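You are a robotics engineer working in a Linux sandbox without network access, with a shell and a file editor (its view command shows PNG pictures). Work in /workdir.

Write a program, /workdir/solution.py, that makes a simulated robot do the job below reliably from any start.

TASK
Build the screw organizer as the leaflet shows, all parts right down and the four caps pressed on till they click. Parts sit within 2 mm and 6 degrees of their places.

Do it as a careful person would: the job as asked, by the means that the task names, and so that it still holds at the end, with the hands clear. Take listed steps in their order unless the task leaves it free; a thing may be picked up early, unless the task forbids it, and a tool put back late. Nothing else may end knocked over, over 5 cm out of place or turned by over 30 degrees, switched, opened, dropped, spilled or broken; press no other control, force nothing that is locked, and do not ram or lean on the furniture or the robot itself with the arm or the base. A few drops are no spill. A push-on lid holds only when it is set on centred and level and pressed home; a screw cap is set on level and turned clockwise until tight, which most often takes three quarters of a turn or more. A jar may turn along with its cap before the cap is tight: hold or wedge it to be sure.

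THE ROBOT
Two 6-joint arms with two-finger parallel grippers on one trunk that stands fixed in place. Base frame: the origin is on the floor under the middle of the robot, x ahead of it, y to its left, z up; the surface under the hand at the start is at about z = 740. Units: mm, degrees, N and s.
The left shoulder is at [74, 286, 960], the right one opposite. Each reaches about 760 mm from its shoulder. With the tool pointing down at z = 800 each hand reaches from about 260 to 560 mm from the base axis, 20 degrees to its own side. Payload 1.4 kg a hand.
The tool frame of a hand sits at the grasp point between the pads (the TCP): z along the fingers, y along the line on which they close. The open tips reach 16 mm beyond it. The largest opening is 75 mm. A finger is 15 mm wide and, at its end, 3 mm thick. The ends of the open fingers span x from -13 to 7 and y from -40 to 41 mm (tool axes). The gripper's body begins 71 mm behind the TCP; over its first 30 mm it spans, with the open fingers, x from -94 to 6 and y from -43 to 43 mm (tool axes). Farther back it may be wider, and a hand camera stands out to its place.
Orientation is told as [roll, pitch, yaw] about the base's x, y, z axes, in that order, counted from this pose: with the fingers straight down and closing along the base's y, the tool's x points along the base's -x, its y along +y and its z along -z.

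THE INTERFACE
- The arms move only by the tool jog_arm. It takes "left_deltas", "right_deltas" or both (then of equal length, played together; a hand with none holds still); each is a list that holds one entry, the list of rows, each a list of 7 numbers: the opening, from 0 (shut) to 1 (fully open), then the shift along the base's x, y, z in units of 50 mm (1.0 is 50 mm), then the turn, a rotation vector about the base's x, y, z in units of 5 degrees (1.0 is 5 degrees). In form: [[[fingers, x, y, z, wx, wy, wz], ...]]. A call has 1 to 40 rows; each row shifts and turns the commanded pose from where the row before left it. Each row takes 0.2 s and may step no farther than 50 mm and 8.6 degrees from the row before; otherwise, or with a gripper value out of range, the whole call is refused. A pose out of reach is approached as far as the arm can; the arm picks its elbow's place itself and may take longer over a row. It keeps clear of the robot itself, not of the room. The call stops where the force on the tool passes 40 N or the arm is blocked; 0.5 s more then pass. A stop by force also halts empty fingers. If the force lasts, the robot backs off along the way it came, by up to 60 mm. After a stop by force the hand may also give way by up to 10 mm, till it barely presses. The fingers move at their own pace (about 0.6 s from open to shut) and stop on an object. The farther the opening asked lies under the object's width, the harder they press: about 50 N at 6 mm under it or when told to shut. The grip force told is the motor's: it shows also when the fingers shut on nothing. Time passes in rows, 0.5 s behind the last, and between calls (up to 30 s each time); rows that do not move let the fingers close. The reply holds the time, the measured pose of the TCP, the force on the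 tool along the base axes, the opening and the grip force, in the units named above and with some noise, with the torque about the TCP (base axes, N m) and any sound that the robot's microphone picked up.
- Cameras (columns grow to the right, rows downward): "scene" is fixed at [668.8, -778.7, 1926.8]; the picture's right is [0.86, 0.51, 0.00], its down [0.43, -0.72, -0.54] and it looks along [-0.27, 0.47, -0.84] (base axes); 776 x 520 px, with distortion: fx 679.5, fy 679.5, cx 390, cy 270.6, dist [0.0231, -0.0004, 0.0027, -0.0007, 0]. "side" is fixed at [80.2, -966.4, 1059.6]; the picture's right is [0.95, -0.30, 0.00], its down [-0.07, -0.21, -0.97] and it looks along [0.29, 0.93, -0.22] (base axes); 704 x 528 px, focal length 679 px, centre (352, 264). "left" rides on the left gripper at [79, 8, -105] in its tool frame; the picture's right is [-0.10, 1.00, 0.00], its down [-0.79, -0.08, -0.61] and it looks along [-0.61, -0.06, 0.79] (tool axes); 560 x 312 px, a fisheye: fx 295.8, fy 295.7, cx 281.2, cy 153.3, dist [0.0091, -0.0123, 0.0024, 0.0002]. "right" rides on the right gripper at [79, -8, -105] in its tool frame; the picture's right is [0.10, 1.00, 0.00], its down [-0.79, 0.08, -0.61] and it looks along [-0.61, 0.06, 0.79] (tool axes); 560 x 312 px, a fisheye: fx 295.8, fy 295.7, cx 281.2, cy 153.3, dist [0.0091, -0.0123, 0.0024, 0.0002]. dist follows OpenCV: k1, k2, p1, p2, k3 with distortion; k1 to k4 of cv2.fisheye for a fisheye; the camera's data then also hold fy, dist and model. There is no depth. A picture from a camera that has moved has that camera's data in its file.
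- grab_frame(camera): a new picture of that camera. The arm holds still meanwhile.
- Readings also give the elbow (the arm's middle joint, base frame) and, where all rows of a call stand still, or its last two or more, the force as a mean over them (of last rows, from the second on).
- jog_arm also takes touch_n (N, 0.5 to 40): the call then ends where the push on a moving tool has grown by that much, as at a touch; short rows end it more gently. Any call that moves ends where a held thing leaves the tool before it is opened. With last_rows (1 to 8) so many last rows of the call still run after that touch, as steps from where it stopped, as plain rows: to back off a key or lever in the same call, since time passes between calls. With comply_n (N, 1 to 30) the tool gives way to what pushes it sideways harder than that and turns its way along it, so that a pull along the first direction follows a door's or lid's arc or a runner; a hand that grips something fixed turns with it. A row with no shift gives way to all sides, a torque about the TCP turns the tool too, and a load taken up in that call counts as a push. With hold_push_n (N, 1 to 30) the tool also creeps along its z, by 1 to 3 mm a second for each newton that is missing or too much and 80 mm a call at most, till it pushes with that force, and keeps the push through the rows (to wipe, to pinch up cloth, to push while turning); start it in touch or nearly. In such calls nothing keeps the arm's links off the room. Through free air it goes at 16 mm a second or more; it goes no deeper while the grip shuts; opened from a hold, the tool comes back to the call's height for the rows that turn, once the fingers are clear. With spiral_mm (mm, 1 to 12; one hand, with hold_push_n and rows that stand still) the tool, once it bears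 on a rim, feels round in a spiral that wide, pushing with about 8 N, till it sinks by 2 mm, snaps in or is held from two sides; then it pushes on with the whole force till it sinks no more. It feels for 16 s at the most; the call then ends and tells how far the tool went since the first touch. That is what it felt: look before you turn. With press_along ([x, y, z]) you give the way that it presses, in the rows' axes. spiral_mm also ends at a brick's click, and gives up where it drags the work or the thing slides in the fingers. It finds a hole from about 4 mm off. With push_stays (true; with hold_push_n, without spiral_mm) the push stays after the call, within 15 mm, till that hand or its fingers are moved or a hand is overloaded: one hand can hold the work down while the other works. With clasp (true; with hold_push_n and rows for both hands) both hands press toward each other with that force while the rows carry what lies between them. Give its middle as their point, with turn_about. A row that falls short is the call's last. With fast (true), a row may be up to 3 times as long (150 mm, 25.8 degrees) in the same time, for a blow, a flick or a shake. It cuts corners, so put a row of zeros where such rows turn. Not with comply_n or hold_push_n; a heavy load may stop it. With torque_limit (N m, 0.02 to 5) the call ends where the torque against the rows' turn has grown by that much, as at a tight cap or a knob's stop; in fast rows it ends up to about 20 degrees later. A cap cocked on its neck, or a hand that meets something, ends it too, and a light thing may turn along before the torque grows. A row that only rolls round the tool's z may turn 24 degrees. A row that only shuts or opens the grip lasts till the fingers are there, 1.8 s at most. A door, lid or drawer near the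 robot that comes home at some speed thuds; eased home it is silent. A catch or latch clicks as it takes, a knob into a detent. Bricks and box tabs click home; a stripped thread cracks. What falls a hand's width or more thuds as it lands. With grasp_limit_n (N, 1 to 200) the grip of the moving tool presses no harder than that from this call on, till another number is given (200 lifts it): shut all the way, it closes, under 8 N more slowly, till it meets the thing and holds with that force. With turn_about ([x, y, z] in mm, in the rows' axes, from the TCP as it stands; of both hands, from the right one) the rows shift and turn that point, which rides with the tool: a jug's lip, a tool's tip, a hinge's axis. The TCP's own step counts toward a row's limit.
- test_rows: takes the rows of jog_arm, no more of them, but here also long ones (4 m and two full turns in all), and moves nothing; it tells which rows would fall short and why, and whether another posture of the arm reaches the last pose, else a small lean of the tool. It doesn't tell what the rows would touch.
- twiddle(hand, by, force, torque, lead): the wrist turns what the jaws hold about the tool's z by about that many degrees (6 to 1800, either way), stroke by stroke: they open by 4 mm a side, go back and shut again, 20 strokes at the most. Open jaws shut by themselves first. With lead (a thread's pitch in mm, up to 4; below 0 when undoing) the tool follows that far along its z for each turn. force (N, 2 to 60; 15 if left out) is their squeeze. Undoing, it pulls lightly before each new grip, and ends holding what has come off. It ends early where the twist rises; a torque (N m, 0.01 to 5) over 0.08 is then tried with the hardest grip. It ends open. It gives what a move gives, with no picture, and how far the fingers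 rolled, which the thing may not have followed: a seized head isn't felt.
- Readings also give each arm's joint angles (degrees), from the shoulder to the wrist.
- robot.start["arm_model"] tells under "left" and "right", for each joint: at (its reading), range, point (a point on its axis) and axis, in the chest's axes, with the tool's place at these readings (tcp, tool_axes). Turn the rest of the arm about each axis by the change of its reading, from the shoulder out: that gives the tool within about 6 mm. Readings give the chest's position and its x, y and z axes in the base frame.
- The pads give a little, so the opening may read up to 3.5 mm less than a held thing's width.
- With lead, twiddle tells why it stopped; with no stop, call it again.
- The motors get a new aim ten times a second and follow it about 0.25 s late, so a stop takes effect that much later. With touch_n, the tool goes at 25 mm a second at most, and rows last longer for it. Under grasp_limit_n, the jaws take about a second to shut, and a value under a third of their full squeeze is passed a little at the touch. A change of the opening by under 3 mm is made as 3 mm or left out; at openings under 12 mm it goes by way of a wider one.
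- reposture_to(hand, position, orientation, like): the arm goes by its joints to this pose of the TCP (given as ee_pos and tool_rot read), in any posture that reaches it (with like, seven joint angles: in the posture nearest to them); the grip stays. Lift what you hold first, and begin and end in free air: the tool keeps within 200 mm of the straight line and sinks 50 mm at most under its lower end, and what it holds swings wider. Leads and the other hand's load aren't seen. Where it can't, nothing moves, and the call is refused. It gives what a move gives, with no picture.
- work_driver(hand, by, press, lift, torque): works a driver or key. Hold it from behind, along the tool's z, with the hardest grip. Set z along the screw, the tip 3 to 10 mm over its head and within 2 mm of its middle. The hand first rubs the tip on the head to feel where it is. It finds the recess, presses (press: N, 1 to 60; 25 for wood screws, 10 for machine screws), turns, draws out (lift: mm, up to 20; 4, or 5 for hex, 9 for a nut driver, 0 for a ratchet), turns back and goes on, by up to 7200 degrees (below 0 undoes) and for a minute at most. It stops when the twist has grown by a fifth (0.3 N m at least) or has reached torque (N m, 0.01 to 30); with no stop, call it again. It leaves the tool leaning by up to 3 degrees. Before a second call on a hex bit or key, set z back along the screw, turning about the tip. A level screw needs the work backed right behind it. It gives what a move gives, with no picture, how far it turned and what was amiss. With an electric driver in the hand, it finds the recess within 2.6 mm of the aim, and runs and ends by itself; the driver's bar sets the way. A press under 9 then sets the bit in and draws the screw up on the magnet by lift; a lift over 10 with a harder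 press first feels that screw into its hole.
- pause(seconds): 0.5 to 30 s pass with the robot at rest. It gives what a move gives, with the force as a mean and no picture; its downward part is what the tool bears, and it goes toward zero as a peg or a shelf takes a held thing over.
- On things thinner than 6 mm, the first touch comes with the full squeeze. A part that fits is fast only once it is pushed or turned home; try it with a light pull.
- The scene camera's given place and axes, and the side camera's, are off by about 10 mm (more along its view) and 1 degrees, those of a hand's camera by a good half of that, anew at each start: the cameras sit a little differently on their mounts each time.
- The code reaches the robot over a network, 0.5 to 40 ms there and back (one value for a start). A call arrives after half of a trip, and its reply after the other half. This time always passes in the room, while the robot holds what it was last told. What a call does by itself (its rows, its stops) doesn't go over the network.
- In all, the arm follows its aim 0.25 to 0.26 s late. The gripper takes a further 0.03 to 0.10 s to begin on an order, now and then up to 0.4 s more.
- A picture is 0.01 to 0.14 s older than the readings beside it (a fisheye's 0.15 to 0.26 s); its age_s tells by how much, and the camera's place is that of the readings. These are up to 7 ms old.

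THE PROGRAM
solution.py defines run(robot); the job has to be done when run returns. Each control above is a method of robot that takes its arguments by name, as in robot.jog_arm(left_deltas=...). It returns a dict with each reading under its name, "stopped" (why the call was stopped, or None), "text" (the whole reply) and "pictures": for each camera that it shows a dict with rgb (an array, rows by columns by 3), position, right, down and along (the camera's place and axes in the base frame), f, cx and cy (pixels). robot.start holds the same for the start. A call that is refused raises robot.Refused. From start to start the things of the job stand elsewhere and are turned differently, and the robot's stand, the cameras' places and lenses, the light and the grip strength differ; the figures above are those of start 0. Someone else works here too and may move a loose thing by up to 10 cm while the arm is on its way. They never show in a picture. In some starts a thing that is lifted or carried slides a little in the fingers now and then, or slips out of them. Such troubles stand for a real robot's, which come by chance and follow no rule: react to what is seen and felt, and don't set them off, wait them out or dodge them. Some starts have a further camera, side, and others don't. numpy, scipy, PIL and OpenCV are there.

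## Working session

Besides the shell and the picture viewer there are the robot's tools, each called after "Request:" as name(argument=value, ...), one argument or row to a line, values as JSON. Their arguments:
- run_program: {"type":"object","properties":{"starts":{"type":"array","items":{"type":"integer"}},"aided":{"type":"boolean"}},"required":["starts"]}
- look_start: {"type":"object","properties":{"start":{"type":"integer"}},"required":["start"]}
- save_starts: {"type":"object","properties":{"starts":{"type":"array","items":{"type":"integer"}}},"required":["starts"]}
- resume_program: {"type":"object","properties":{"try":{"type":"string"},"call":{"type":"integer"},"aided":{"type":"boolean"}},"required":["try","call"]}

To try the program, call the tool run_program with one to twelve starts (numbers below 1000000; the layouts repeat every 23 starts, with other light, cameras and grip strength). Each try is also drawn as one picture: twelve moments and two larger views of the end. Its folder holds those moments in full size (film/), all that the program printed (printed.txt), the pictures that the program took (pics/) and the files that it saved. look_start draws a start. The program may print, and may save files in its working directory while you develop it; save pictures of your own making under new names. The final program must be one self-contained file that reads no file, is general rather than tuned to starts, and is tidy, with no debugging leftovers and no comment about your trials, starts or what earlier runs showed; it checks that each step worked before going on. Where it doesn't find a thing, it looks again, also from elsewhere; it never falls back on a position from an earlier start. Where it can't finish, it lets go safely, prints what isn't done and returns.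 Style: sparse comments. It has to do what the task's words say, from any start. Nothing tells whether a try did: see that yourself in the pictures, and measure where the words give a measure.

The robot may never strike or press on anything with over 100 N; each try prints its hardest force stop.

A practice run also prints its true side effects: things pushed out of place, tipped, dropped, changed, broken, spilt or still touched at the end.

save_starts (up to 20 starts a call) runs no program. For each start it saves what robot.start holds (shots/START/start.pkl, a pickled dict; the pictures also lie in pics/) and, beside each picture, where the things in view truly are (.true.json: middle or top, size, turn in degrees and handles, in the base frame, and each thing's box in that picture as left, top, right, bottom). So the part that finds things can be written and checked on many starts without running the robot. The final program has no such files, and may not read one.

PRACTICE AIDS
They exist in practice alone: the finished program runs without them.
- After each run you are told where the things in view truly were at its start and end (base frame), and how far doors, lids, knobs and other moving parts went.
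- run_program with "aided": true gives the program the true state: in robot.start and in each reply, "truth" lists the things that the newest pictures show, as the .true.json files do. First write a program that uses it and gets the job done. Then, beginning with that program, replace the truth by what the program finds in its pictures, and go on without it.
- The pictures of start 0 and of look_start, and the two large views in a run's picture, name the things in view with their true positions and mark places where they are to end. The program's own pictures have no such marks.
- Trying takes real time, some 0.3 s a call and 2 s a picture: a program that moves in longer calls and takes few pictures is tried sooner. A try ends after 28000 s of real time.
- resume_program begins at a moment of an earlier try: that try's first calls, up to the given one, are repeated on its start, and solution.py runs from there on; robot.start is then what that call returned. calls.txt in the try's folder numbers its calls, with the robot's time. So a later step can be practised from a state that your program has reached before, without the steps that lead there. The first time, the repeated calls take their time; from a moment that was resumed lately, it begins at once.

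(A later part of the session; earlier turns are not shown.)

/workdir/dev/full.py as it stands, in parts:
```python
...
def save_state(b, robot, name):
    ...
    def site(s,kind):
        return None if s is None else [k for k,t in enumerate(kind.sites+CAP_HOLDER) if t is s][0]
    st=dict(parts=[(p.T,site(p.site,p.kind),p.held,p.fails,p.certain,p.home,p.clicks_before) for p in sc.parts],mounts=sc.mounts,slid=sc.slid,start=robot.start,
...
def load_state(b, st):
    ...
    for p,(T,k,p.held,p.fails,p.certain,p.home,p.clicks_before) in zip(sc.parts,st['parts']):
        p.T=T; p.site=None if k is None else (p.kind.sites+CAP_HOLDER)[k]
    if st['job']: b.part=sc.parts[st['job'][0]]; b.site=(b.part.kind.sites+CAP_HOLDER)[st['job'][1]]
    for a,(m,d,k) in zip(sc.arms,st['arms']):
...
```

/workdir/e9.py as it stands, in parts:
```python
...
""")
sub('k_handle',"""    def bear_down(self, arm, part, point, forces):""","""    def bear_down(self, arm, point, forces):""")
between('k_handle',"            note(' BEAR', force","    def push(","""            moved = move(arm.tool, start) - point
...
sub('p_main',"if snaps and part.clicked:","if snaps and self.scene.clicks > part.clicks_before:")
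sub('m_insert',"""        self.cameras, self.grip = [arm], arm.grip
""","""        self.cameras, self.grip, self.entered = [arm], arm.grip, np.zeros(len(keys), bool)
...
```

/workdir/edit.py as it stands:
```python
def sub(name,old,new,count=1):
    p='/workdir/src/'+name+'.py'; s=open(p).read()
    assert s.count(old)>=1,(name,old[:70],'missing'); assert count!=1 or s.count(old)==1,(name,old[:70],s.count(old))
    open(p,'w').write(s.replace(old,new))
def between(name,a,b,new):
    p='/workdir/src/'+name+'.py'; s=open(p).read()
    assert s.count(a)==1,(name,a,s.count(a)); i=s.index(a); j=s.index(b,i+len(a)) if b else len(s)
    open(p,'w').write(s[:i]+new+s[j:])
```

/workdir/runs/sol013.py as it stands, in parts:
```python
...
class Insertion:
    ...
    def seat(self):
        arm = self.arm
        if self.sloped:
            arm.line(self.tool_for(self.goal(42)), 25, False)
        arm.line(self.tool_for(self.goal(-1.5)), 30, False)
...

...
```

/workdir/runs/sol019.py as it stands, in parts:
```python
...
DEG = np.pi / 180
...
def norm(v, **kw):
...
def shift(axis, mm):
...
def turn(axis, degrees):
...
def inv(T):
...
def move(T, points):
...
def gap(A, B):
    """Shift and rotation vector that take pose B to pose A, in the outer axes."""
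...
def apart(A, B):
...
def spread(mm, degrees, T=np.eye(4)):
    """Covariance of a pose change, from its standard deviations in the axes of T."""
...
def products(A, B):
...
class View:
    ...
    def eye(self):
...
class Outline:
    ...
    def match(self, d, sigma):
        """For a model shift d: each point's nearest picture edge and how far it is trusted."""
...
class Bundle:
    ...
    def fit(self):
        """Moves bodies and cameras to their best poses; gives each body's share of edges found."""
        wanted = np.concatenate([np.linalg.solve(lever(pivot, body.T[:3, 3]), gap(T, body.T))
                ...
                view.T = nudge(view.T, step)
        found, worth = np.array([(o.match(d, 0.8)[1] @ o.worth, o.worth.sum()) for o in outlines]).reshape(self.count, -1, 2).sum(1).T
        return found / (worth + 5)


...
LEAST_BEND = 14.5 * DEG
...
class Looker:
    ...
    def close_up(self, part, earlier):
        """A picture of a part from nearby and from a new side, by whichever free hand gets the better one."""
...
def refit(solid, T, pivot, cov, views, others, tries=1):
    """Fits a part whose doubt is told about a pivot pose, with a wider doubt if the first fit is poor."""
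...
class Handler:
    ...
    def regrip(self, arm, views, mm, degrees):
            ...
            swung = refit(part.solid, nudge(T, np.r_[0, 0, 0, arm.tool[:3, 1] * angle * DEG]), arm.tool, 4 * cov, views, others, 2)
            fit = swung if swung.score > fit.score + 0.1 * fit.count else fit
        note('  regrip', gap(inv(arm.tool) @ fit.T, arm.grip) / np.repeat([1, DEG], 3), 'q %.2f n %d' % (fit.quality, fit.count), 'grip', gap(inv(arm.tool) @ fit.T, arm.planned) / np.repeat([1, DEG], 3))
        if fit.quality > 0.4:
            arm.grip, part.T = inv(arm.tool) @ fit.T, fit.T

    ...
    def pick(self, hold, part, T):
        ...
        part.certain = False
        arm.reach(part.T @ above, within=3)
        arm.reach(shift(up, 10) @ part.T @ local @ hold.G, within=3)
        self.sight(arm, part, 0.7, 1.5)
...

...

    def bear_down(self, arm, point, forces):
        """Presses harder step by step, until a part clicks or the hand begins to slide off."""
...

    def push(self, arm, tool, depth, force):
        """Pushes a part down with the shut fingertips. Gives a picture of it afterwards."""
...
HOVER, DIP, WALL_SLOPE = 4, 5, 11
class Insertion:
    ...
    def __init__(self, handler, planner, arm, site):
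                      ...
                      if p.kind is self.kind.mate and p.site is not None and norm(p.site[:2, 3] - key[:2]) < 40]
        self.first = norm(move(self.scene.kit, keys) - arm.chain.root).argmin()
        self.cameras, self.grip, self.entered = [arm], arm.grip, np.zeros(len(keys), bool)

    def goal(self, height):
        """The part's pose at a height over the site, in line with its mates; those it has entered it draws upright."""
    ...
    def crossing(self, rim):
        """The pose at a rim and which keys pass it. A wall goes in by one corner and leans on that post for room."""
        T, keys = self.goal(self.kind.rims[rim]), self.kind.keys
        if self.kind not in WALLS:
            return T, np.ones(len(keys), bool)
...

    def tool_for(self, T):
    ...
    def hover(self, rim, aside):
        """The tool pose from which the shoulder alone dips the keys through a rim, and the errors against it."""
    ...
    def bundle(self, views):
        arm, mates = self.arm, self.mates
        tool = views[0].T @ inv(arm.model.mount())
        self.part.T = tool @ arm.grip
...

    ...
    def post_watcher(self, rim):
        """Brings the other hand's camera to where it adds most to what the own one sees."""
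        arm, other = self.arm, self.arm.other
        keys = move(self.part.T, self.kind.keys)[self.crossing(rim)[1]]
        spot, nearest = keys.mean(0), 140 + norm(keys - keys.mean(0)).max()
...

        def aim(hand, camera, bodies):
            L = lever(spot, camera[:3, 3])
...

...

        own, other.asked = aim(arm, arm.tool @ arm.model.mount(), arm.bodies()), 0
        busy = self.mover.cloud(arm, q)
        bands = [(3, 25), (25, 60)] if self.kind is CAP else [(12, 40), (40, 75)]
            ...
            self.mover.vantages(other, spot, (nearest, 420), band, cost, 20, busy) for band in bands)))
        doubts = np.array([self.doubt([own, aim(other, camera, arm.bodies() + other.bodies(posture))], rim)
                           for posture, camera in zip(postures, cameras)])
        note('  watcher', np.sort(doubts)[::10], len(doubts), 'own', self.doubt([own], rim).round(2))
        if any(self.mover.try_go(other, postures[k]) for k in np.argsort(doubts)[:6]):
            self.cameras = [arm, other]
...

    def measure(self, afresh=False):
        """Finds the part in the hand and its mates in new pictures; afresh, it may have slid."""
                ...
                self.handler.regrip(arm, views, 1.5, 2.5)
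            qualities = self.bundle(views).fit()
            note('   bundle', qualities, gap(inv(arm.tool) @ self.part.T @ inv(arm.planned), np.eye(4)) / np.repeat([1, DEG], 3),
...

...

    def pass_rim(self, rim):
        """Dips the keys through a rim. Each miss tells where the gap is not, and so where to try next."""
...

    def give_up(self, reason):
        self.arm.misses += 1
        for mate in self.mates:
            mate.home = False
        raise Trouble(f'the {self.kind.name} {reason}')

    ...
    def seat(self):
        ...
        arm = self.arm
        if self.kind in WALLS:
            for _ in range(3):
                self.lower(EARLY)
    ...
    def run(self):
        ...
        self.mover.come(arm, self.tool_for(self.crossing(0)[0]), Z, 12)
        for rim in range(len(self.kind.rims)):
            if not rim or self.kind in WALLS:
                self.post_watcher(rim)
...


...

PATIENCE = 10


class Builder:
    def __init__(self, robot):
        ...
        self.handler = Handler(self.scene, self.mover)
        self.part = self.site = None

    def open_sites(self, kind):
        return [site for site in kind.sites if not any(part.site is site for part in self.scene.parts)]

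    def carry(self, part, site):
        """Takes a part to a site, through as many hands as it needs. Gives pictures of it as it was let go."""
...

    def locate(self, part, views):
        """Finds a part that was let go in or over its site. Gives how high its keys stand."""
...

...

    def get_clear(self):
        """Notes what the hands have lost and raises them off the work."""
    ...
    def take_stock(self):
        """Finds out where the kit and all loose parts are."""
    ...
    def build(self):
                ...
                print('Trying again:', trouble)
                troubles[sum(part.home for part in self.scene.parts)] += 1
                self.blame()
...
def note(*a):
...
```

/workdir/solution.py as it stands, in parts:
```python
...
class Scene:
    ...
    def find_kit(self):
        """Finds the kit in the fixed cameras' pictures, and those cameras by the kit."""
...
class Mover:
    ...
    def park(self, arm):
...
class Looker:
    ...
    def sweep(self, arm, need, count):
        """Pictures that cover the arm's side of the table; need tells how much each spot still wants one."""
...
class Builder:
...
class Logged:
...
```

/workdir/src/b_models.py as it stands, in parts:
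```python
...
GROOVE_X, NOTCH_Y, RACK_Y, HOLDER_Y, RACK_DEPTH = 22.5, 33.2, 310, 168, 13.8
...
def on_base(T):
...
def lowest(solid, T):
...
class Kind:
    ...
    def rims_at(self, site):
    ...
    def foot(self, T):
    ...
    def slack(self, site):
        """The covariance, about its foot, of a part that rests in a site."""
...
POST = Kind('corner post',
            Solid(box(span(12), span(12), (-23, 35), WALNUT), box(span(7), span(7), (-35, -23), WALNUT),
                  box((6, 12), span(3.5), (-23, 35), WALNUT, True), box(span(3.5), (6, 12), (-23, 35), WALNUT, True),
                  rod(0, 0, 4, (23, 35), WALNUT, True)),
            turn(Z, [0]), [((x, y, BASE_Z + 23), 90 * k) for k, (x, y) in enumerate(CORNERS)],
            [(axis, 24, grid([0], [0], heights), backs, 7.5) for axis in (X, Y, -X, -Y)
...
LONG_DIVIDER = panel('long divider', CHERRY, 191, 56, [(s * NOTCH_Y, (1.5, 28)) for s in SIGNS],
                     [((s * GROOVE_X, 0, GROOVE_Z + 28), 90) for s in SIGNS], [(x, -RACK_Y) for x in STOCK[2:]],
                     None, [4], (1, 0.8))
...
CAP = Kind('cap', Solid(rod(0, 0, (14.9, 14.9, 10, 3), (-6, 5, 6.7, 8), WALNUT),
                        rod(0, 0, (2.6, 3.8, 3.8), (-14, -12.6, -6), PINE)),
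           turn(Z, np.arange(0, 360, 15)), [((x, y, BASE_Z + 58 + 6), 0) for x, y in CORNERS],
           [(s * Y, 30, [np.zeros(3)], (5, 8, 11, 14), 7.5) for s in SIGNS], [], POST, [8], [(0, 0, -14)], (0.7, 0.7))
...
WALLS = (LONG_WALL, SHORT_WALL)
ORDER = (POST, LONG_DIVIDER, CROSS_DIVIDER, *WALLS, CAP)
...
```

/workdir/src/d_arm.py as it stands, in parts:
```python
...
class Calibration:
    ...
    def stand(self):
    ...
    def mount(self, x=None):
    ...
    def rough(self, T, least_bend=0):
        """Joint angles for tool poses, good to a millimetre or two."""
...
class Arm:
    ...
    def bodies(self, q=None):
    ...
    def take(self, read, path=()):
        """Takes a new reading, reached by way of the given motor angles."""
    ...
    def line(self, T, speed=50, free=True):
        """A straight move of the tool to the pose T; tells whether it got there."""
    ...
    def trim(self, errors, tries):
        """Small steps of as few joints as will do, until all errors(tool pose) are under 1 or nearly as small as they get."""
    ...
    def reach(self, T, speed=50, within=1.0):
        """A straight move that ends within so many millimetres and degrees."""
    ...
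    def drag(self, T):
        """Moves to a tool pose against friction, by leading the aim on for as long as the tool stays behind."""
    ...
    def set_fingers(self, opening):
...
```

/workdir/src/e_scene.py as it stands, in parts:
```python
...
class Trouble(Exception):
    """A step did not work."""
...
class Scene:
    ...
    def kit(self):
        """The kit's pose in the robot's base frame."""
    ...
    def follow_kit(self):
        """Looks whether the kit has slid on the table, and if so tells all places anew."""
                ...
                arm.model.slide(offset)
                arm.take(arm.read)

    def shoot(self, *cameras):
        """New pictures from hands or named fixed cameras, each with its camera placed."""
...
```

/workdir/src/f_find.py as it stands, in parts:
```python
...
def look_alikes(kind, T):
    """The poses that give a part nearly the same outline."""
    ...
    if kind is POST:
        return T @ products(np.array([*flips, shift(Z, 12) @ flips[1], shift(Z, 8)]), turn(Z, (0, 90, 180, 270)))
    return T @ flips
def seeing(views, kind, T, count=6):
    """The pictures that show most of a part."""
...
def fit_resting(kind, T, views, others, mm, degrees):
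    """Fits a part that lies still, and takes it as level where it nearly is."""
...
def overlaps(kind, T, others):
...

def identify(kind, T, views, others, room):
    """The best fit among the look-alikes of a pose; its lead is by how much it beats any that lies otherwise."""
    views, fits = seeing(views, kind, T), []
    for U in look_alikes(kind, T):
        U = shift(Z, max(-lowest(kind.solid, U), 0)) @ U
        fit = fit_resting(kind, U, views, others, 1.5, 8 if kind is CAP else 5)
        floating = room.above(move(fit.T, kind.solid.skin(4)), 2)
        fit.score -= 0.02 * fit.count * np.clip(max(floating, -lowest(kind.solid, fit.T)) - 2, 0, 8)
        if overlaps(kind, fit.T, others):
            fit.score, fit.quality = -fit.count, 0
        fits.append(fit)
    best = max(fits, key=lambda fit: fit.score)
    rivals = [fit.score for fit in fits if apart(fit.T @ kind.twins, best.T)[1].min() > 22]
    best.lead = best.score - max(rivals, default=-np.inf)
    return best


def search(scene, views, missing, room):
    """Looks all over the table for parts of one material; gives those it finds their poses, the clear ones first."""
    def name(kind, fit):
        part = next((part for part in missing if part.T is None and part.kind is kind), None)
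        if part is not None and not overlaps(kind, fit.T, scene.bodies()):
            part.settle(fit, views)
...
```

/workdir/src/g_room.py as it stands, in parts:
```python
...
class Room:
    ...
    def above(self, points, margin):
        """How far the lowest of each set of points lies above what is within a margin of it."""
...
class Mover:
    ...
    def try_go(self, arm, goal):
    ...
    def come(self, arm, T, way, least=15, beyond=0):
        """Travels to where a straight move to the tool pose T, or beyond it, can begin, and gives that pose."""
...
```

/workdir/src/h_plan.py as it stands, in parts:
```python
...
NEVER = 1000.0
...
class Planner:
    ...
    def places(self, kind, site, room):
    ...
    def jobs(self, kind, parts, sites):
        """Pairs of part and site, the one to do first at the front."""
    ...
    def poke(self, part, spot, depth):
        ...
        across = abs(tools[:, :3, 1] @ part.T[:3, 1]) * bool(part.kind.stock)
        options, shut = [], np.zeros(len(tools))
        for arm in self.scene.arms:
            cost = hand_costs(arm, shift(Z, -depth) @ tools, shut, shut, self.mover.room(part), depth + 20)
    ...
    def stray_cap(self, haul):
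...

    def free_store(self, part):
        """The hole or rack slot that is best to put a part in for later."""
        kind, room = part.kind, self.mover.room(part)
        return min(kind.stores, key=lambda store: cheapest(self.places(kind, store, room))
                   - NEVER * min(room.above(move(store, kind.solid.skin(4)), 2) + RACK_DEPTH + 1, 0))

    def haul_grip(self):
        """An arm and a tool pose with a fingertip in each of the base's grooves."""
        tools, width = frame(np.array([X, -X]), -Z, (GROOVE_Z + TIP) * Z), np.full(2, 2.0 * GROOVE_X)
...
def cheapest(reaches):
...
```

```bash
cd /workdir; cat > e13.py <<'E'
from edit import *
between('h_plan', "    def free_store(self", "    def haul_grip(", '''    def free_store(self, part):
        """The hole or rack slot that is best to put a part in for later."""
        kind, room, skin = part.kind, self.mover.room(part), part.solid.skin(4)
        upper = skin[skin[:, 2] > kind.solid.low[2] + kind.rims_at(kind.stores[0])[0] - 0.1]
        return min(kind.stores, key=lambda store: cheapest(self.places(kind, store, room))
                   - NEVER * min(room.above(move(store, upper), 2) + 1, 0))

''')
sub('h_plan', """        options, shut = [], np.zeros(len(tools))
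""", """        options, shut = [], np.zeros(len(tools))
""")
# ---- finding
between('f_find', "def identify(", "def search(", '''def identify(kind, T, views, others, room):
    """The best fit among the look-alikes of a pose; its lead is by how much it beats any that lies otherwise."""
    views, fits = seeing(views, kind, T), []
    for _ in range(2):
        for U in look_alikes(kind, T):
            U = shift(Z, max(-lowest(kind.solid, U), 0)) @ U
            fit = fit_resting(kind, U, views, others, 1.5, 8 if kind is CAP else 5)
            floating = room.above(move(fit.T, kind.solid.skin(4)), 2)
            fit.score -= 0.02 * fit.count * np.clip(max(floating, -lowest(kind.solid, fit.T)) - 2, 0, 8)
            if overlaps(kind, fit.T, others):
                fit.score, fit.quality = -fit.count, 0
            fits.append(fit)
        best = max(fits, key=lambda fit: fit.score)
        T = best.T
        if not 0.45 < best.quality < 0.75:
            break
    rivals = [fit.score for fit in fits if apart(fit.T @ kind.twins, best.T)[1].min() > 22]
    best.lead = best.score - max(rivals, default=-np.inf)
    return best


''')
sub('f_find', "        return T @ products(np.array([*flips, shift(Z, 12) @ flips[1], shift(Z, 8)]), turn(Z, (0, 90, 180, 270)))",
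 "        return T @ products(np.array([*flips, shift(Z, 12) @ flips[1], shift(Z, 8)]), turn(Z, (0, 90, 180, 270)))")
# ---- vision
sub('c_vision', '''        """Moves bodies and cameras to their best poses; gives each body's share of edges found."""''', '''        """Moves bodies and cameras to their best poses; gives how much of each body's edges was found, and of how much."""''')
sub('c_vision', """        found, worth = np.array([(o.match(d, 0.8)[1] @ o.worth, o.worth.sum()) for o in outlines]).reshape(self.count, -1, 2).sum(1).T
        return found / (worth + 5)
""", """        return np.array([(o.match(d, 0.8)[1] @ o.worth, o.worth.sum()) for o in outlines]).reshape(self.count, -1, 2).sum(1).T
""")
# ---- handling
sub('k_handle', "            fit = swung if swung.score > fit.score + 0.1 * fit.count else fit", "            fit = swung if swung.score > fit.score + 10 + 0.1 * fit.count else fit")
sub('k_handle', "        if fit.quality > 0.4:\n            arm.grip, part.T", "        if fit.quality > 0.4 and fit.count > 22:\n            arm.grip, part.T")
sub('k_handle', "        arm.reach(part.T @ above, within=3)\n", "        if apart(arm.tool, part.T @ above)[0] > 4:\n            arm.line(part.T @ above)\n")
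sub('k_handle', "    def bear_down(self", '''    def haul(self, arm, tool, mm):
        """Draws the whole kit toward the robot, by the ridge between the base's grooves."""
        arm.asked = 2 * GROOVE_X - 3
        self.mover.come(arm, tool, Z, 20)
        self.scene.shoot(arm)
        arm.reach(shift(Z, 9) @ tool, 30)
        arm.line(shift(Z, -1) @ tool, 20, False)
        arm.set_fingers(0)
        note('  haul', gap(arm.tool, tool) / np.repeat([1, DEG], 3), arm.opening)
        arm.drag(shift(X, -mm) @ arm.tool)
        arm.set_fingers(2 * GROOVE_X - 3)
        arm.line(shift(Z, 25) @ arm.tool)

    def bear_down(self''')
# ---- insertion
sub('m_insert', """        self.first = norm(""", """        self.near = self.mates or [p for p in self.scene.parts if p.kind is self.kind is LONG_DIVIDER and p.home and on_base(site)]
        self.rims, self.sloped = self.kind.rims_at(site), self.kind in WALLS and on_base(site)
        self.first = norm(""")
sub('m_insert', """self.goal(self.kind.rims[rim]), self.kind.keys
        if self.kind not in WALLS:""", """self.goal(self.rims[rim]), self.kind.keys
        if not self.sloped:""")
sub('m_insert', "        arm, mates = self.arm, self.mates\n", "        arm, mates = self.arm, self.near\n")
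between('m_insert', "        arm, other = self.arm, self.arm.other\n        keys = move(self.part.T", "        def aim(hand", '''        arm, other, (T, passing) = self.arm, self.arm.other, self.crossing(rim)
        keys = move(T, self.kind.keys)[passing]
        spot, nearest = keys.mean(0), 140 + norm(keys - keys.mean(0)).max()
        poses = [shift(Z, HOVER) @ T] + [self.goal(h) for h in (self.release or -self.kind.press, self.release, self.rims[0] + 40)]
        q = np.vstack([arm.model.rough(self.tool_for(np.array(poses)), LEAST_BEND), arm.q])

''')
sub('m_insert', "        own, other.asked = aim(arm, arm.tool @ arm.model.mount(), arm.bodies()), 0\n", "        own, other.asked = aim(arm, arm.model.tool(q[0]) @ arm.model.mount(), arm.bodies(q[0])), 0\n")
sub('m_insert', "aim(other, camera, arm.bodies() + other.bodies(posture))", "aim(other, camera, arm.bodies(q[0]) + other.bodies(posture))")
sub('m_insert', "        if any(self.mover.try_go(other, postures[k])", "        arm.take(arm.read)\n        if any(self.mover.try_go(other, postures[k])")
between('m_insert', "            qualities = self.bundle(views).fit()", "    def pass_rim(", '''            found, sought = self.bundle(views).fit()
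            note('   bundle', found / (sought + 5), gap(inv(arm.tool) @ self.part.T @ inv(arm.planned), np.eye(4)) / np.repeat([1, DEG], 3),
                 *[gap(m.T, m.site) / np.repeat([1, DEG], 3) for m in self.near])
            if found[0] > 0.45 * (sought[0] + 5):
                arm.grip = inv(arm.tool) @ self.part.T
                break
        else:
            arm.take(arm.read)
            self.give_up('is not seen in the hand')
        if (found < 0.35 * sought - 10).any():
            self.give_up('has a neighbour out of place')
        if norm(move(arm.grip, self.kind.keys) - move(self.grip, self.kind.keys)).max() > 12:
            raise Trouble(f'the {self.kind.name} has slid in the hand')

    def line_up(self, rim, aside):
        for look in range(6):
            tool, errors = self.hover(rim, aside)
            note('  lineup', errors(self.arm.tool))
            if look and abs(errors(self.arm.tool)).max() < 0.9 + 0.35 * look:
                return
            far = apart(tool, self.arm.tool)[0] > 4
            if far:
                self.arm.line(tool, 25)
            if not self.arm.trim(errors, 2 if far else 5) and not far:
                return
            self.measure()
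        if abs(errors(self.arm.tool)).max() > 7:
            self.give_up('is held up')

''')
sub('m_insert', "        for mate in self.mates:\n            mate.home = False", "        for part in self.near:\n            part.home = False")
sub('m_insert', "        if self.kind in WALLS:\n            for _ in range(3):", "        if self.sloped:\n            for _ in range(3):")
sub('m_insert', "        for rim in range(len(self.kind.rims)):\n            if not rim or self.kind in WALLS:", "        for rim in range(len(self.rims)):\n            if not rim or self.sloped:")
# ---- main
sub('p_main', "PATIENCE = 10\n", "PATIENCE = 10\nHANDY_X, HAUL = 450, 43\n")
sub('p_main', "        self.part = self.site = None\n\n    def open_sites", "        self.part = self.site = None\n        self.done_before = self.hauls = 0\n\n    def open_sites")
between('p_main', "    def locate(self", "    def get_clear(", '''    def locate(self, part, views=()):
        """Finds a part that was let go in or over its site. Gives how high its keys stand."""
        kind, site, others, views = part.kind, part.site, self.scene.bodies(part), list(views)
        rise = max(part.T[2, 3] - site[2, 3], 0)
        middle = shift(Z, -rise / 2) @ part.T
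        for look in range(4):
            if look or not views:
                views = views[-2:] + (self.looker.close_up(part, views) or self.scene.shoot(*self.scene.mounts))
            home = refit(part.solid, site, kind.foot(site), kind.slack(site), views, others)
            free = refit(part.solid, middle, middle, spread((0.8, 0.8, 1 + rise / 2), 2), views, others, 2)
            fit = free if free.score > home.score + 0.06 * home.count else home
            note(' LOCATE', 'home', gap(home.T, site) / np.repeat([1, DEG], 3), 'q %.2f n %d s %.0f' % (home.quality, home.count, home.score),
                 'free', gap(free.T, site) / np.repeat([1, DEG], 3), 'q %.2f n %d s %.0f' % (free.quality, free.count, free.score))
            if fit.quality > (0.52 if fit is home else 0.66) and fit.count > 50:
                break
        if kind is POST:
            rival = max((refit(part.solid, T, T, spread(0.7, 1), views, others) for T in look_alikes(kind, fit.T)), key=lambda fit: fit.score)
            note(' RIVAL', apart(rival.T, fit.T), rival.score - fit.score, fit.count)
            fit = rival if rival.score > fit.score + 12 + 0.06 * fit.count else fit
        off = move(fit.T, kind.keys) - move(site, kind.keys)
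        if fit.quality > 0.4:
            part.T = fit.T
        part.certain = fit.quality > 0.4 and norm(off[:, :2]).max() < 6 and fit.T[2, 2] > 0.96
        if not part.certain:
            part.site = None
            raise Trouble(f'the {kind.name} is not in its place')
        return off[:, 2]

    def finish(self, part, views=()):
        """Checks a part that was let go in its site, and pushes it down until it is home."""
        snaps = part.kind is CAP
        for force in {CAP: (22, 28, 32, None), LONG_DIVIDER: (None,)}.get(part.kind, (5, 10, 18, None)):
            if snaps and self.scene.clicks > part.clicks_before:
                note(' FINAL', '[0]')
                part.T, part.home = part.site, True
                return
            rises = self.locate(part, views)
            if rises.max() < (1.5 if force is None else -np.inf if snaps else 1):
                note(' FINAL', gap(part.T, part.site) / np.repeat([1, DEG], 3))
                part.home = True
                return
            if force:
                along = np.clip((rises - rises.mean()) @ part.kind.keys[:, 0] / 8, -40, 40) * bool(part.kind.stock)
                spot = move(part.T, np.array([along, 0, part.solid.high[2]]))
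                views = self.handler.push(*self.planner.poke(part, spot, rises.mean()), rises.mean(), force)
        part.site = None
        raise Trouble(f'the {part.kind.name} does not go down')

    def haul(self, mm):
        self.hauls += 1
        for part in self.scene.loose:
            part.certain &= part.kind is not CAP or apart(part.T, np.array(CAP.stores))[0].min() < 8
        self.handler.haul(*self.planner.haul_grip(), mm)
        self.scene.follow_kit()
        self.take_stock()

    def next_job(self):
        """The part to work on and where it is to go, or None when all are home."""
        scene = self.scene
        unchecked = [part for part in scene.parts if part.site is not None and not part.home]
        if self.part is not None and self.part.held:
            for part in unchecked:
                part.home = self.locate(part).max() < 1.5
            undone = scene.done < self.done_before and self.part.kind.stores
            return self.part, self.planner.free_store(self.part) if undone else self.site
        self.done_before = scene.done
        if unchecked:
            return unchecked[0], unchecked[0].site
        for kind in ORDER:
            sites = self.open_sites(kind)
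            if not sites:
                continue
            mm = min(scene.kit[0, 3] - HANDY_X, HAUL + scene.slid[0, 3])
            mm *= mm > 12 and self.hauls < 3 and kind is LONG_DIVIDER and len(sites) == 2
            cap = kind in (POST, LONG_DIVIDER) and self.planner.stray_cap(mm)
            if cap:
                return cap, self.planner.free_store(cap)
            if mm:
                self.haul(mm)
                return self.next_job()
            loose = [part for part in scene.loose if part.kind is kind]
            if not loose:
                raise Trouble(f'no {kind.name} is found')
            return self.planner.jobs(kind, loose, sites)[0]

    def step(self):
        """Deals with one more part; tells whether there was one."""
        self.scene.follow_kit()
        job = self.next_job()
        if job is None:
            return False
        part, site = self.part, self.site = job
        views = self.carry(part, site) if part.site is None else []
        if on_base(site):
            self.finish(part, views)
        else:
            self.locate(part, views)
            part.site = None
        self.part = None
        return True

''')
sub('p_main', "troubles[sum(part.home for part in self.scene.parts)] += 1", "troubles[self.scene.done] += 1")
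E
PYTHONPATH=. python e13.py && sed -i 's/kind.sites+CAP_HOLDER/kind.sites+kind.stores/; s/(p.kind.sites+CAP_HOLDER)/(p.kind.sites+p.kind.stores)/; s/(b.part.kind.sites+CAP_HOLDER)/(b.part.kind.sites+b.part.kind.stores)/' dev/full.py; grep -n "stores" dev/full.py; python lint.py
```

```text
5:        return None if s is None else [k for k,t in enumerate(kind.sites+kind.stores) if t is s][0]
14:        p.T=T; p.site=None if k is None else (p.kind.sites+kind.stores)[k]
15:    if st['job']: b.part=sc.parts[st['job'][0]]; b.site=(b.part.kind.sites+kind.stores)[st['job'][1]]
unused STEPS
attrs never stored ['G', 'HALF', 'SPOTS', 'equations', 'flush', 'format_exc', 'getcwd', 'grab_frame', 'jog_arm', 'neighbors', 'onward', 'process_time', 'reposture_to', 'setter', 'simplices', 'suppress', 'time', 'widths']
attrs never read ['flat', 't']
```

```bash
cd /workdir; cat > dev/haul.py <<'E'
def run(robot):
    robot=Logged(robot); b=Builder(robot); sc=b.scene
    try:
        sc.find_kit(); need=np.ones(len(b.looker.SPOTS))
        sc.parts=[p for p in sc.parts if p.T is not None]
        arm,tool=b.planner.haul_grip()
        b.looker.sweep(arm,need*(norm(b.looker.SPOTS[:,:2])<130),2)
        note('kit at',sc.kit[:3,3])
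        b.handler.haul(arm,tool,43); sc.follow_kit(); sc.shoot(arm); note('slid',gap(sc.slid,np.eye(4))/np.repeat([1,DEG],3)); b.mover.park(arm)
    except Exception:
        import traceback; note(traceback.format_exc())
E
python build.py log haul; cp solution.py runs/sol020.py
```

```text
2827 lines
```

Request:
run_program(
  starts=[93,99,114],
)

```text
start 93: the program ran to its end; ended at 26 s after 16 calls; force stops 1, the hardest at 40 N; side effects: none; picture: runs/020_start93/film.png
truly, at the start (base frame, mm): corner post middle [335.0, 280.0, 775.0], turned -55.0 degrees; corner post middle [318.0, 218.0, 775.0], turned -136.0 degrees; corner post middle [674.0, 363.0, 775.0], turned -144.0 degrees; corner post middle [633.0, 208.0, 775.0], turned 93.0 degrees; long wall middle [582.0, 340.0, 778.0], turned -90.0 degrees; long wall middle [524.0, 340.0, 778.0], turned -90.0 degrees; short wall middle [466.0, 340.0, 778.0], turned -90.0 degrees; short wall middle [408.0, 340.0, 778.0], turned -90.0 degrees; long divider middle [524.0, -280.0, 777.0], turned -90.0 degrees; cross divider middle [408.0, -280.0, 775.0], turned -90.0 degrees; long divider middle [582.0, -280.0, 777.0], turned -90.0 degrees; cross divider middle [466.0, -280.0, 775.0], turned -90.0 degrees; post cap middle [330.0, -171.0, 751.0], turned 134.0 degrees; post cap middle [467.0, -167.0, 760.0], turned -118.0 degrees; post cap middle [524.0, -138.0, 762.0], turned -90.0 degrees; post cap middle [636.0, -101.0, 751.0], turned 52.0 degrees
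truly, at the end (base frame, mm): corner post middle [335.0, 280.0, 775.0], turned -55.0 degrees; corner post middle [318.0, 218.0, 775.0], turned -136.0 degrees; corner post middle [674.0, 363.0, 775.0], turned -144.0 degrees; corner post middle [633.0, 208.0, 775.0], turned 93.0 degrees; long wall middle [582.0, 340.0, 778.0], turned -90.0 degrees; long wall middle [524.0, 340.0, 778.0], turned -90.0 degrees; short wall middle [466.0, 340.0, 778.0], turned -90.0 degrees; short wall middle [408.0, 340.0, 778.0], turned -90.0 degrees; long divider middle [524.0, -280.0, 777.0], turned -90.0 degrees; cross divider middle [408.0, -280.0, 775.0], turned -90.0 degrees; long divider middle [582.0, -280.0, 777.0], turned -90.0 degrees; cross divider middle [466.0, -280.0, 775.0], turned -90.0 degrees; post cap middle [330.0, -171.0, 751.0], turned 134.0 degrees; post cap middle [467.0, -167.0, 760.0], turned -118.0 degrees; post cap middle [524.0, -138.0, 762.0], turned -90.0 degrees; post cap middle [636.0, -101.0, 751.0], turned 52.0 degrees

start 99: the program ran to its end; ended at 53 s after 36 calls; force stops 0; side effects: none; picture: runs/020_start99/film.png
truly, at the start (base frame, mm): corner post middle [411.0, -270.0, 775.0], turned -50.0 degrees; corner post middle [376.0, -317.0, 775.0], turned -169.0 degrees; corner post middle [718.0, 123.0, 775.0], turned 177.0 degrees; corner post middle [678.0, 43.0, 775.0], turned 84.0 degrees; long wall middle [632.0, 90.0, 778.0], turned -90.0 degrees; long wall middle [574.0, 90.0, 778.0], turned -90.0 degrees; short wall middle [516.0, 90.0, 778.0], turned -90.0 degrees; short wall middle [458.0, 90.0, 778.0], turned -90.0 degrees; long divider middle [574.0, -530.0, 777.0], turned -90.0 degrees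; cross divider middle [458.0, -530.0, 775.0], turned -90.0 degrees; long divider middle [632.0, -530.0, 777.0], turned -90.0 degrees; cross divider middle [516.0, -530.0, 775.0], turned -90.0 degrees; post cap middle [458.0, -388.0, 762.0], turned -90.0 degrees; post cap middle [516.0, -388.0, 762.0], turned -90.0 degrees; post cap middle [574.0, -388.0, 762.0], turned -90.0 degrees; post cap middle [670.0, -321.0, 751.0], turned 174.0 degrees
truly, at the end (base frame, mm): corner post middle [389.0, -270.0, 775.0], turned -51.0 degrees; corner post middle [376.0, -317.0, 775.0], turned -169.0 degrees; corner post middle [718.0, 123.0, 775.0], turned 177.0 degrees; corner post middle [678.0, 43.0, 775.0], turned 84.0 degrees; long wall middle [607.0, 87.0, 778.0], turned -91.0 degrees; long wall middle [549.0, 88.0, 778.0], turned -91.0 degrees; short wall middle [491.0, 89.0, 778.0], turned -91.0 degrees; short wall middle [433.0, 90.0, 778.0], turned -91.0 degrees; long divider middle [536.0, -531.0, 777.0], turned -91.0 degrees; cross divider middle [421.0, -530.0, 775.0], turned -91.0 degrees; long divider middle [598.0, -532.0, 777.0], turned -91.0 degrees; cross divider middle [482.0, -531.0, 775.0], turned -91.0 degrees; post cap middle [426.0, -388.0, 762.0], turned -91.0 degrees; post cap middle [484.0, -389.0, 762.0], turned -91.0 degrees; post cap middle [542.0, -390.0, 762.0], turned -91.0 degrees; post cap middle [670.0, -321.0, 751.0], turned 174.0 degrees

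start 114: the program ran to its end; ended at 49 s after 35 calls; force stops 0; side effects: none; picture: runs/020_start114/film.png
truly, at the start (base frame, mm): corner post middle [514.0, 93.0, 784.0], turned 21.0 degrees; corner post middle [391.0, -222.0, 775.0], turned 49.0 degrees; corner post middle [691.0, 183.0, 775.0], turned 69.0 degrees; corner post middle [699.0, 54.0, 752.0], turned 72.0 degrees; long wall middle [632.0, 190.0, 778.0], turned -90.0 degrees; long wall middle [574.0, 190.0, 778.0], turned -90.0 degrees; short wall middle [516.0, 190.0, 778.0], turned -90.0 degrees; short wall middle [458.0, 190.0, 778.0], turned -90.0 degrees; long divider middle [574.0, -430.0, 777.0], turned -90.0 degrees; cross divider middle [458.0, -430.0, 775.0], turned -90.0 degrees; long divider middle [632.0, -430.0, 777.0], turned -90.0 degrees; cross divider middle [516.0, -430.0, 775.0], turned -90.0 degrees; post cap middle [420.0, -271.0, 751.0], turned 125.0 degrees; post cap middle [516.0, -288.0, 762.0], turned -90.0 degrees; post cap middle [574.0, -288.0, 762.0], turned -90.0 degrees; post cap middle [632.0, -288.0, 762.0], turned -90.0 degrees
truly, at the end (base frame, mm): corner post middle [490.0, 92.0, 784.0], turned 19.0 degrees; corner post middle [390.0, -222.0, 775.0], turned 50.0 degrees; corner post middle [691.0, 183.0, 775.0], turned 69.0 degrees; corner post middle [699.0, 54.0, 752.0], turned 72.0 degrees; long wall middle [607.0, 186.0, 778.0], turned -91.0 degrees; long wall middle [549.0, 188.0, 778.0], turned -91.0 degrees; short wall middle [490.0, 189.0, 778.0], turned -91.0 degrees; short wall middle [433.0, 190.0, 778.0], turned -91.0 degrees; long divider middle [537.0, -432.0, 777.0], turned -91.0 degrees; cross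 divider middle [421.0, -430.0, 775.0], turned -91.0 degrees; long divider middle [595.0, -433.0, 777.0], turned -91.0 degrees; cross divider middle [479.0, -431.0, 775.0], turned -91.0 degrees; post cap middle [390.0, -270.0, 751.0], turned 129.0 degrees; post cap middle [485.0, -289.0, 762.0], turned -91.0 degrees; post cap middle [543.0, -290.0, 762.0], turned -91.0 degrees; post cap middle [601.0, -291.0, 762.0], turned -91.0 degrees
```

```bash
cd /workdir; ls runs | tail -20; for s in 93 99 114; do echo == $s; cat runs/020_start$s/dev.txt | cut -c1-260 | head -90; done
```

```text
019_start107
019_start109
019_start111
019_start112
019_start114
019_start92
019_start93
019_start94
019_start98
019_start99
020_start114
020_start93
020_start99
sol013.py
sol014.py
sol015.py
sol017.py
sol018.py
sol019.py
sol020.py
== 93
    travel left [ 0.22 -0.02 -0.22  0.25  0.58  0.12] [-0.02  0.    0.02 -0.03  0.   -0.01] [ 0.02  0.   -0.02  0.02  0.    0.01]
    cam left [ -6.02 -28.65   0.51  -0.11  -0.59   2.14] q 0.78 n 470
sweep left [-29.38  27.5   91.83  39.96  -0.46  35.76] err [ 0.22 -0.02 -0.22  0.25  0.58  0.12] q 0.78 n 470 True
    travel left [-0.15  0.08  0.36 -0.16 -0.32  0.  ] [-0.01 -0.01 -0.01 -0.01  0.03 -0.01] [ 0.03 -0.    0.01  0.03  0.03  0.01]
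    cam left [ 0.65  1.36  0.25  0.24 -0.03  0.13] q 0.76 n 911
sweep left [-21.76  29.21  89.77  48.36   2.73   5.1 ] err [-0.15  0.08  0.36 -0.16 -0.32  0.  ] q 0.76 n 911 True
kit at [497.35  30.5  736.15]
    travel right [ 0.1  -0.04  0.06 -0.04  0.39  0.09] [-0.01  0.   -0.01  0.    0.   -0.01] [ 0.01 -0.   -0.   -0.    0.    0.01]
    travel left [ 0.15  0.39 -0.03  0.2   0.24  0.3 ] [-0.02 -0.04 -0.01 -0.03  0.01 -0.04] [ 0.04 -0.04  0.01  0.02  0.04 -0.01]
    cam left [ 1.95 -0.76  1.14 -0.05  0.16 -0.1 ] q 0.86 n 283
    line left [-6.66  3.53 -1.44]
   trim [-6.66  3.53 -1.44 -0.25 -0.21 -0.01] [-0.   -0.   -0.48 -1.14 -0.26  0.25]
   trim [ 1.1  -2.02  1.9  -1.53 -2.1  -0.09] [-0.   -0.    0.55 -0.   -0.29 -0.  ]
   trim [ 2.89 -3.01  8.33 -1.75 -2.57 -0.08] [-0.    0.98 -0.    0.42 -0.18  0.09]
TEXT left ['stops so far: 1, the hardest at 40 N', 'stopped in row 3 (left hand): the force on the tool passed its limit at 40 N (the readings are from after the stop); the commanded pose is now the measured one']
Traceback (most recent call last):
  File "solution.py", line 2820, in run
    b.handler.haul(arm,tool,43); sc.follow_kit(); sc.shoot(arm); note('slid',gap(sc.slid,np.eye(4))/np.repeat([1,DEG],3)); b.mover.park(arm)
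    ~~~~~~~~~~~~~~^^^^^^^^^^^^^
  File "solution.py", line 2293, in haul
    arm.line(shift(Z, -1) @ tool, 20, False)
    ~~~~~~~~^^^^^^^^^^^^^^^^^^^^^^^^^^^^^^^^
  File "solution.py", line 1090, in line
    self.follow(self.model.solve(nudge(self.tool, np.outer(ease(n), d))), free)
    ~~~~~~~~~~~^^^^^^^^^^^^^^^^^^^^^^^^^^^^^^^^^^^^^^^^^^^^^^^^^^^^^^^^^^^^^^^^
  File "solution.py", line 1068, in follow
    read = self.send([*aims, aims[-1], aims[-1]] + [motors[-1] + self._lead(path[-1], 0)] * free)
  File "solution.py", line 1056, in send
    raise Stopped(f'the {self.hand} arm was stopped: {reply["stopped"] or "out of reach"}')
<run_path>.Stopped: the left arm was stopped: stopped in row 3 (left hand): the force on the tool passed its limit at 40 N (the readings are from after the stop); the commanded pose is now the measured one

== 99
    travel right [-0.1   0.02  0.05 -0.11 -0.44 -0.61] [ 0.01 -0.   -0.    0.01  0.04  0.  ] [ 0.01 -0.    0.   -0.01  0.04  0.  ]
    cam right [ 1.86 10.1  -1.52  0.93 -1.82  0.17] q 0.74 n 504
sweep right [ 13.76  30.38  92.2   37.28  20.24 -53.31] err [-0.1   0.02  0.05 -0.11 -0.44 -0.61] q 0.74 n 504 True
    travel right [ 0.1   0.08 -0.11 -0.08  0.15  0.05] [-0.   -0.01  0.01  0.02  0.03 -0.01] [ 0.02 -0.01 -0.   -0.02  0.05  0.  ]
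    cam right [-0.53 -2.    0.33  0.08  0.23 -0.62] q 0.77 n 452
sweep right [  6.68  36.57  84.85  36.1   -0.86 -58.35] err [ 0.1   0.08 -0.11 -0.08  0.15  0.05] q 0.77 n 452 True
kit at [ 547.67 -210.    734.88]
    travel right [ 0.03  0.33 -0.4   0.33  0.01 -0.2 ] [-0.   -0.04  0.05 -0.01  0.03  0.01] [ 0.02 -0.03 -0.04 -0.04  0.05  0.02]
    cam right [-0.61  1.19 -0.41 -0.45  0.   -0.21] q 0.84 n 323
    line right [-0.88 -0.49 -1.4 ]
   trim [-0.88 -0.49 -1.4  -0.15  0.26 -0.05] [-0.   -0.   -0.   -0.22 -0.22 -0.  ]
   trim [-0.9  -0.08 -1.56 -0.    0.26 -0.05] [-0.   -0.   -0.   -0.21 -0.11 -0.  ]
  haul [-0.2  -0.02 -0.98  0.02  0.16 -0.04] 37.8
  drag [-43.   0.   0.   0.   0.   0.] [ -6.28  -0.81 -15.61] [-0.98 -0.33  4.54] 37.8
  drag [-41.91   0.04   0.18  -0.13   1.32  -0.  ] [-15.64  -0.95 -15.86] [10.5  1.2  6.6] 37.8
  drag [-40.06   0.2   -0.25  -0.2    2.23   0.06] [-24.02  -1.84 -15.62] [7.7 0.  3.1] 37.8
  drag [-39.76   0.21  -0.16  -0.2    2.19   0.06] [-33.62  -1.8  -14.49] [8.7 0.9 3.5] 37.8
  drag [-39.49   0.07  -0.19  -0.25   2.12   0.06] [-43.39  -2.   -13.1 ] [9.9 0.5 2. ] 37.8
  drag [-38.85   0.13  -0.28  -0.24   2.     0.07] [-52.85  -2.08 -11.5 ] [9.6 0.4 0.4] 37.8
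  drag [-37.49   0.24  -0.57  -0.24   1.91   0.09] [-61.96  -2.38  -9.92] [16.4  0.4  1.9] 37.8
  drag [-37.04   0.27  -1.09  -0.27   2.27   0.09] [-71.64  -2.22  -8.31] [12.3  0.2 -0.7] 37.8
  drag [-36.94   0.29  -1.12  -0.27   2.26   0.15] [-81.14  -2.46  -5.67] [12.4 -0.3 -0.2] 37.8
  drag [-36.54   0.32  -1.23  -0.26   2.2    0.17] [-90.32  -2.83  -2.78] [17.8 -0.2 -1.7] 37.8
  drag [-36.25   0.53  -1.25  -0.15   2.16   0.15] [-99.61  -3.14   0.48] [16.2 -0.9 -1.7] 37.8
  drag [-35.43   0.44  -1.05  -0.01   2.04   0.21] [-108.33   -3.34    4.19] [21.4  0.  -3.4] 37.8
  drag [-33.86   0.44  -0.43   0.06   1.82   0.19] [-116.17   -3.4     8.45] [21.9  0.6 -3.5] 37.8
  drag [-31.     0.56  -0.83   0.28   1.59   0.4 ] [-123.11   -3.32   11.67] [22.1 -0.2 -3.8] 37.8
  drag [-26.06   0.47  -1.81   0.38   1.1    0.71] [-127.39   -3.24   13.97] [22.9  0.1 -4.4] 37.8
  drag [-11.77   1.74  -0.62   0.58  -1.09   0.88] [-122.08   -2.13   16.95] [18.2  0.4 -6. ] 37.8
    line right [1.05 0.23 1.96]
kit [-30.13  -1.22   0.    -0.     0.    -0.83] q 0.72 n 1024
KIT SLID
    cam right [ 1.54  0.73  0.69 -0.08  0.15 -0.01] q 0.79 n 344
slid [-30.13  -1.22   0.     0.     0.    -0.83]
    travel right [ 0.09  0.2  -0.36  0.17  0.21  0.19] [-0.01 -0.06  0.08 -0.03  0.03 -0.  ] [ 0.03 -0.02 -0.01 -0.05  0.05  0.04]
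== 114
    travel right [-0.08 -0.12  0.21 -0.41  0.19 -0.1 ] [ 0.01  0.01 -0.02  0.04 -0.02  0.01] [-0.01  0.01  0.02 -0.03  0.02  0.01]
    cam right [ -7.59 -19.58   3.41   0.01   0.76   2.02] q 0.79 n 1000
sweep right [13.37 49.15 60.35 72.7  -3.27 24.52] err [-0.08 -0.12  0.21 -0.41  0.19 -0.1 ] q 0.79 n 1000 True
    travel right [-0.21  0.01 -0.   -0.08 -0.25 -0.2 ] [ 0.03  0.01 -0.02  0.05  0.01  0.03] [ 0.01  0.01  0.02 -0.04  0.04 -0.01]
    cam right [-2.1   1.37 -0.48 -0.33 -0.02  0.54] q 0.77 n 688
sweep right [19.69 40.82 71.88 49.45  4.29 22.76] err [-0.21  0.01 -0.   -0.08 -0.25 -0.2 ] q 0.77 n 688 True
kit at [ 532.67 -135.    735.04]
    travel right [ 0.06  0.04 -0.19  0.06  0.34  0.11] [ 0.02  0.01 -0.    0.04 -0.03  0.02] [ 0.02  0.01  0.   -0.04  0.06 -0.02]
    cam right [ 2.39 -0.06 -1.03 -0.36  0.09 -0.29] q 0.85 n 344
    line right [-0.34 -1.73 -0.63]
   trim [-0.34 -1.73 -0.63 -0.28 -0.02  0.05] [-0.   -0.   -0.   -0.   -0.5   0.23]
  haul [ 0.17 -0.15  0.8   0.02  0.09 -0.2 ] 37.7
  drag [-43.   0.   0.   0.   0.   0.] [ -7.25  -0.14 -19.54] [-2.3  -2.    5.34] 37.7
  drag [-41.5    0.43   0.15  -0.37   1.3   -0.03] [-16.69  -0.06 -20.34] [10.9  1.6  7.8] 37.7
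  drag [-39.73   0.29  -0.04  -0.59   2.08  -0.12] [-25.45  -0.46 -20.27] [10.8 -0.5  6. ] 37.8
  drag [-39.3    0.29  -0.11  -0.48   2.03  -0.09] [-34.95  -0.56 -19.65] [11.4  0.4  5. ] 37.8
  drag [-38.3    0.01  -0.08  -0.45   1.94  -0.02] [-44.64  -1.35 -18.77] [12.2  0.5  4.2] 37.8
  drag [-37.11  -0.19  -0.27  -0.04   1.98   0.17] [-53.72  -2.1  -17.8 ] [15.1  0.4  3. ] 37.8
  drag [-36.45  -0.3   -1.04  -0.04   2.28   0.19] [-63.34  -2.7  -17.22] [17.6  0.3  2.7] 37.8
  drag [-36.38  -0.37  -1.01  -0.03   2.27   0.18] [-72.97  -3.2  -15.29] [15.1 -1.   1.5] 37.8
  drag [-35.86  -0.51  -0.91  -0.     2.17   0.17] [-82.41  -3.92 -13.05] [12.1 -0.5 -0.2] 37.8
  drag [-35.44  -0.76  -0.87   0.02   2.1    0.14] [-91.96  -4.79 -10.76] [13.8 -1.2 -0.6] 37.8
  drag [-34.65  -0.8   -1.16   0.04   2.04   0.11] [-101.39   -5.53   -8.45] [21.1  0.4 -0.7] 37.8
  drag [-34.46  -0.85  -1.11   0.04   2.02   0.1 ] [-110.72   -6.08   -5.61] [17.1 -1.3 -2.9] 37.8
  drag [-33.93  -0.87  -1.68   0.01   2.21   0.07] [-120.14   -6.84   -3.21] [19.9 -0.2 -3.2] 37.8
  drag [-31.93  -0.34  -0.36   0.1    1.89   0.07] [-127.19   -6.87    1.67] [24.1 -0.3 -3.4] 37.8
  drag [-27.21  -0.48  -0.64   0.27   1.31   0.63] [-131.68   -7.61    4.93] [21.7  0.2 -3.1] 37.8
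  drag [-13.44   0.9   -0.84   0.81  -0.54   0.9 ] [-127.04   -7.21    7.47] [19.   1.1 -3.8] 37.8
    line right [0.26 0.5  1.48]
kit [-28.92  -1.25  -0.    -0.    -0.    -1.01] q 0.65 n 942
KIT SLID
    cam right [ 2.65 -0.66  0.23 -0.14  0.11 -0.16] q 0.80 n 335
slid [-28.92  -1.25   0.     0.     0.    -1.01]
    travel right [ 0.09 -0.48  0.32 -0.05  0.18 -0.06] [ 0.01  0.06 -0.03  0.05 -0.03  0.03] [ 0.02 -0.03 -0.02 -0.04  0.06 -0.02]
```

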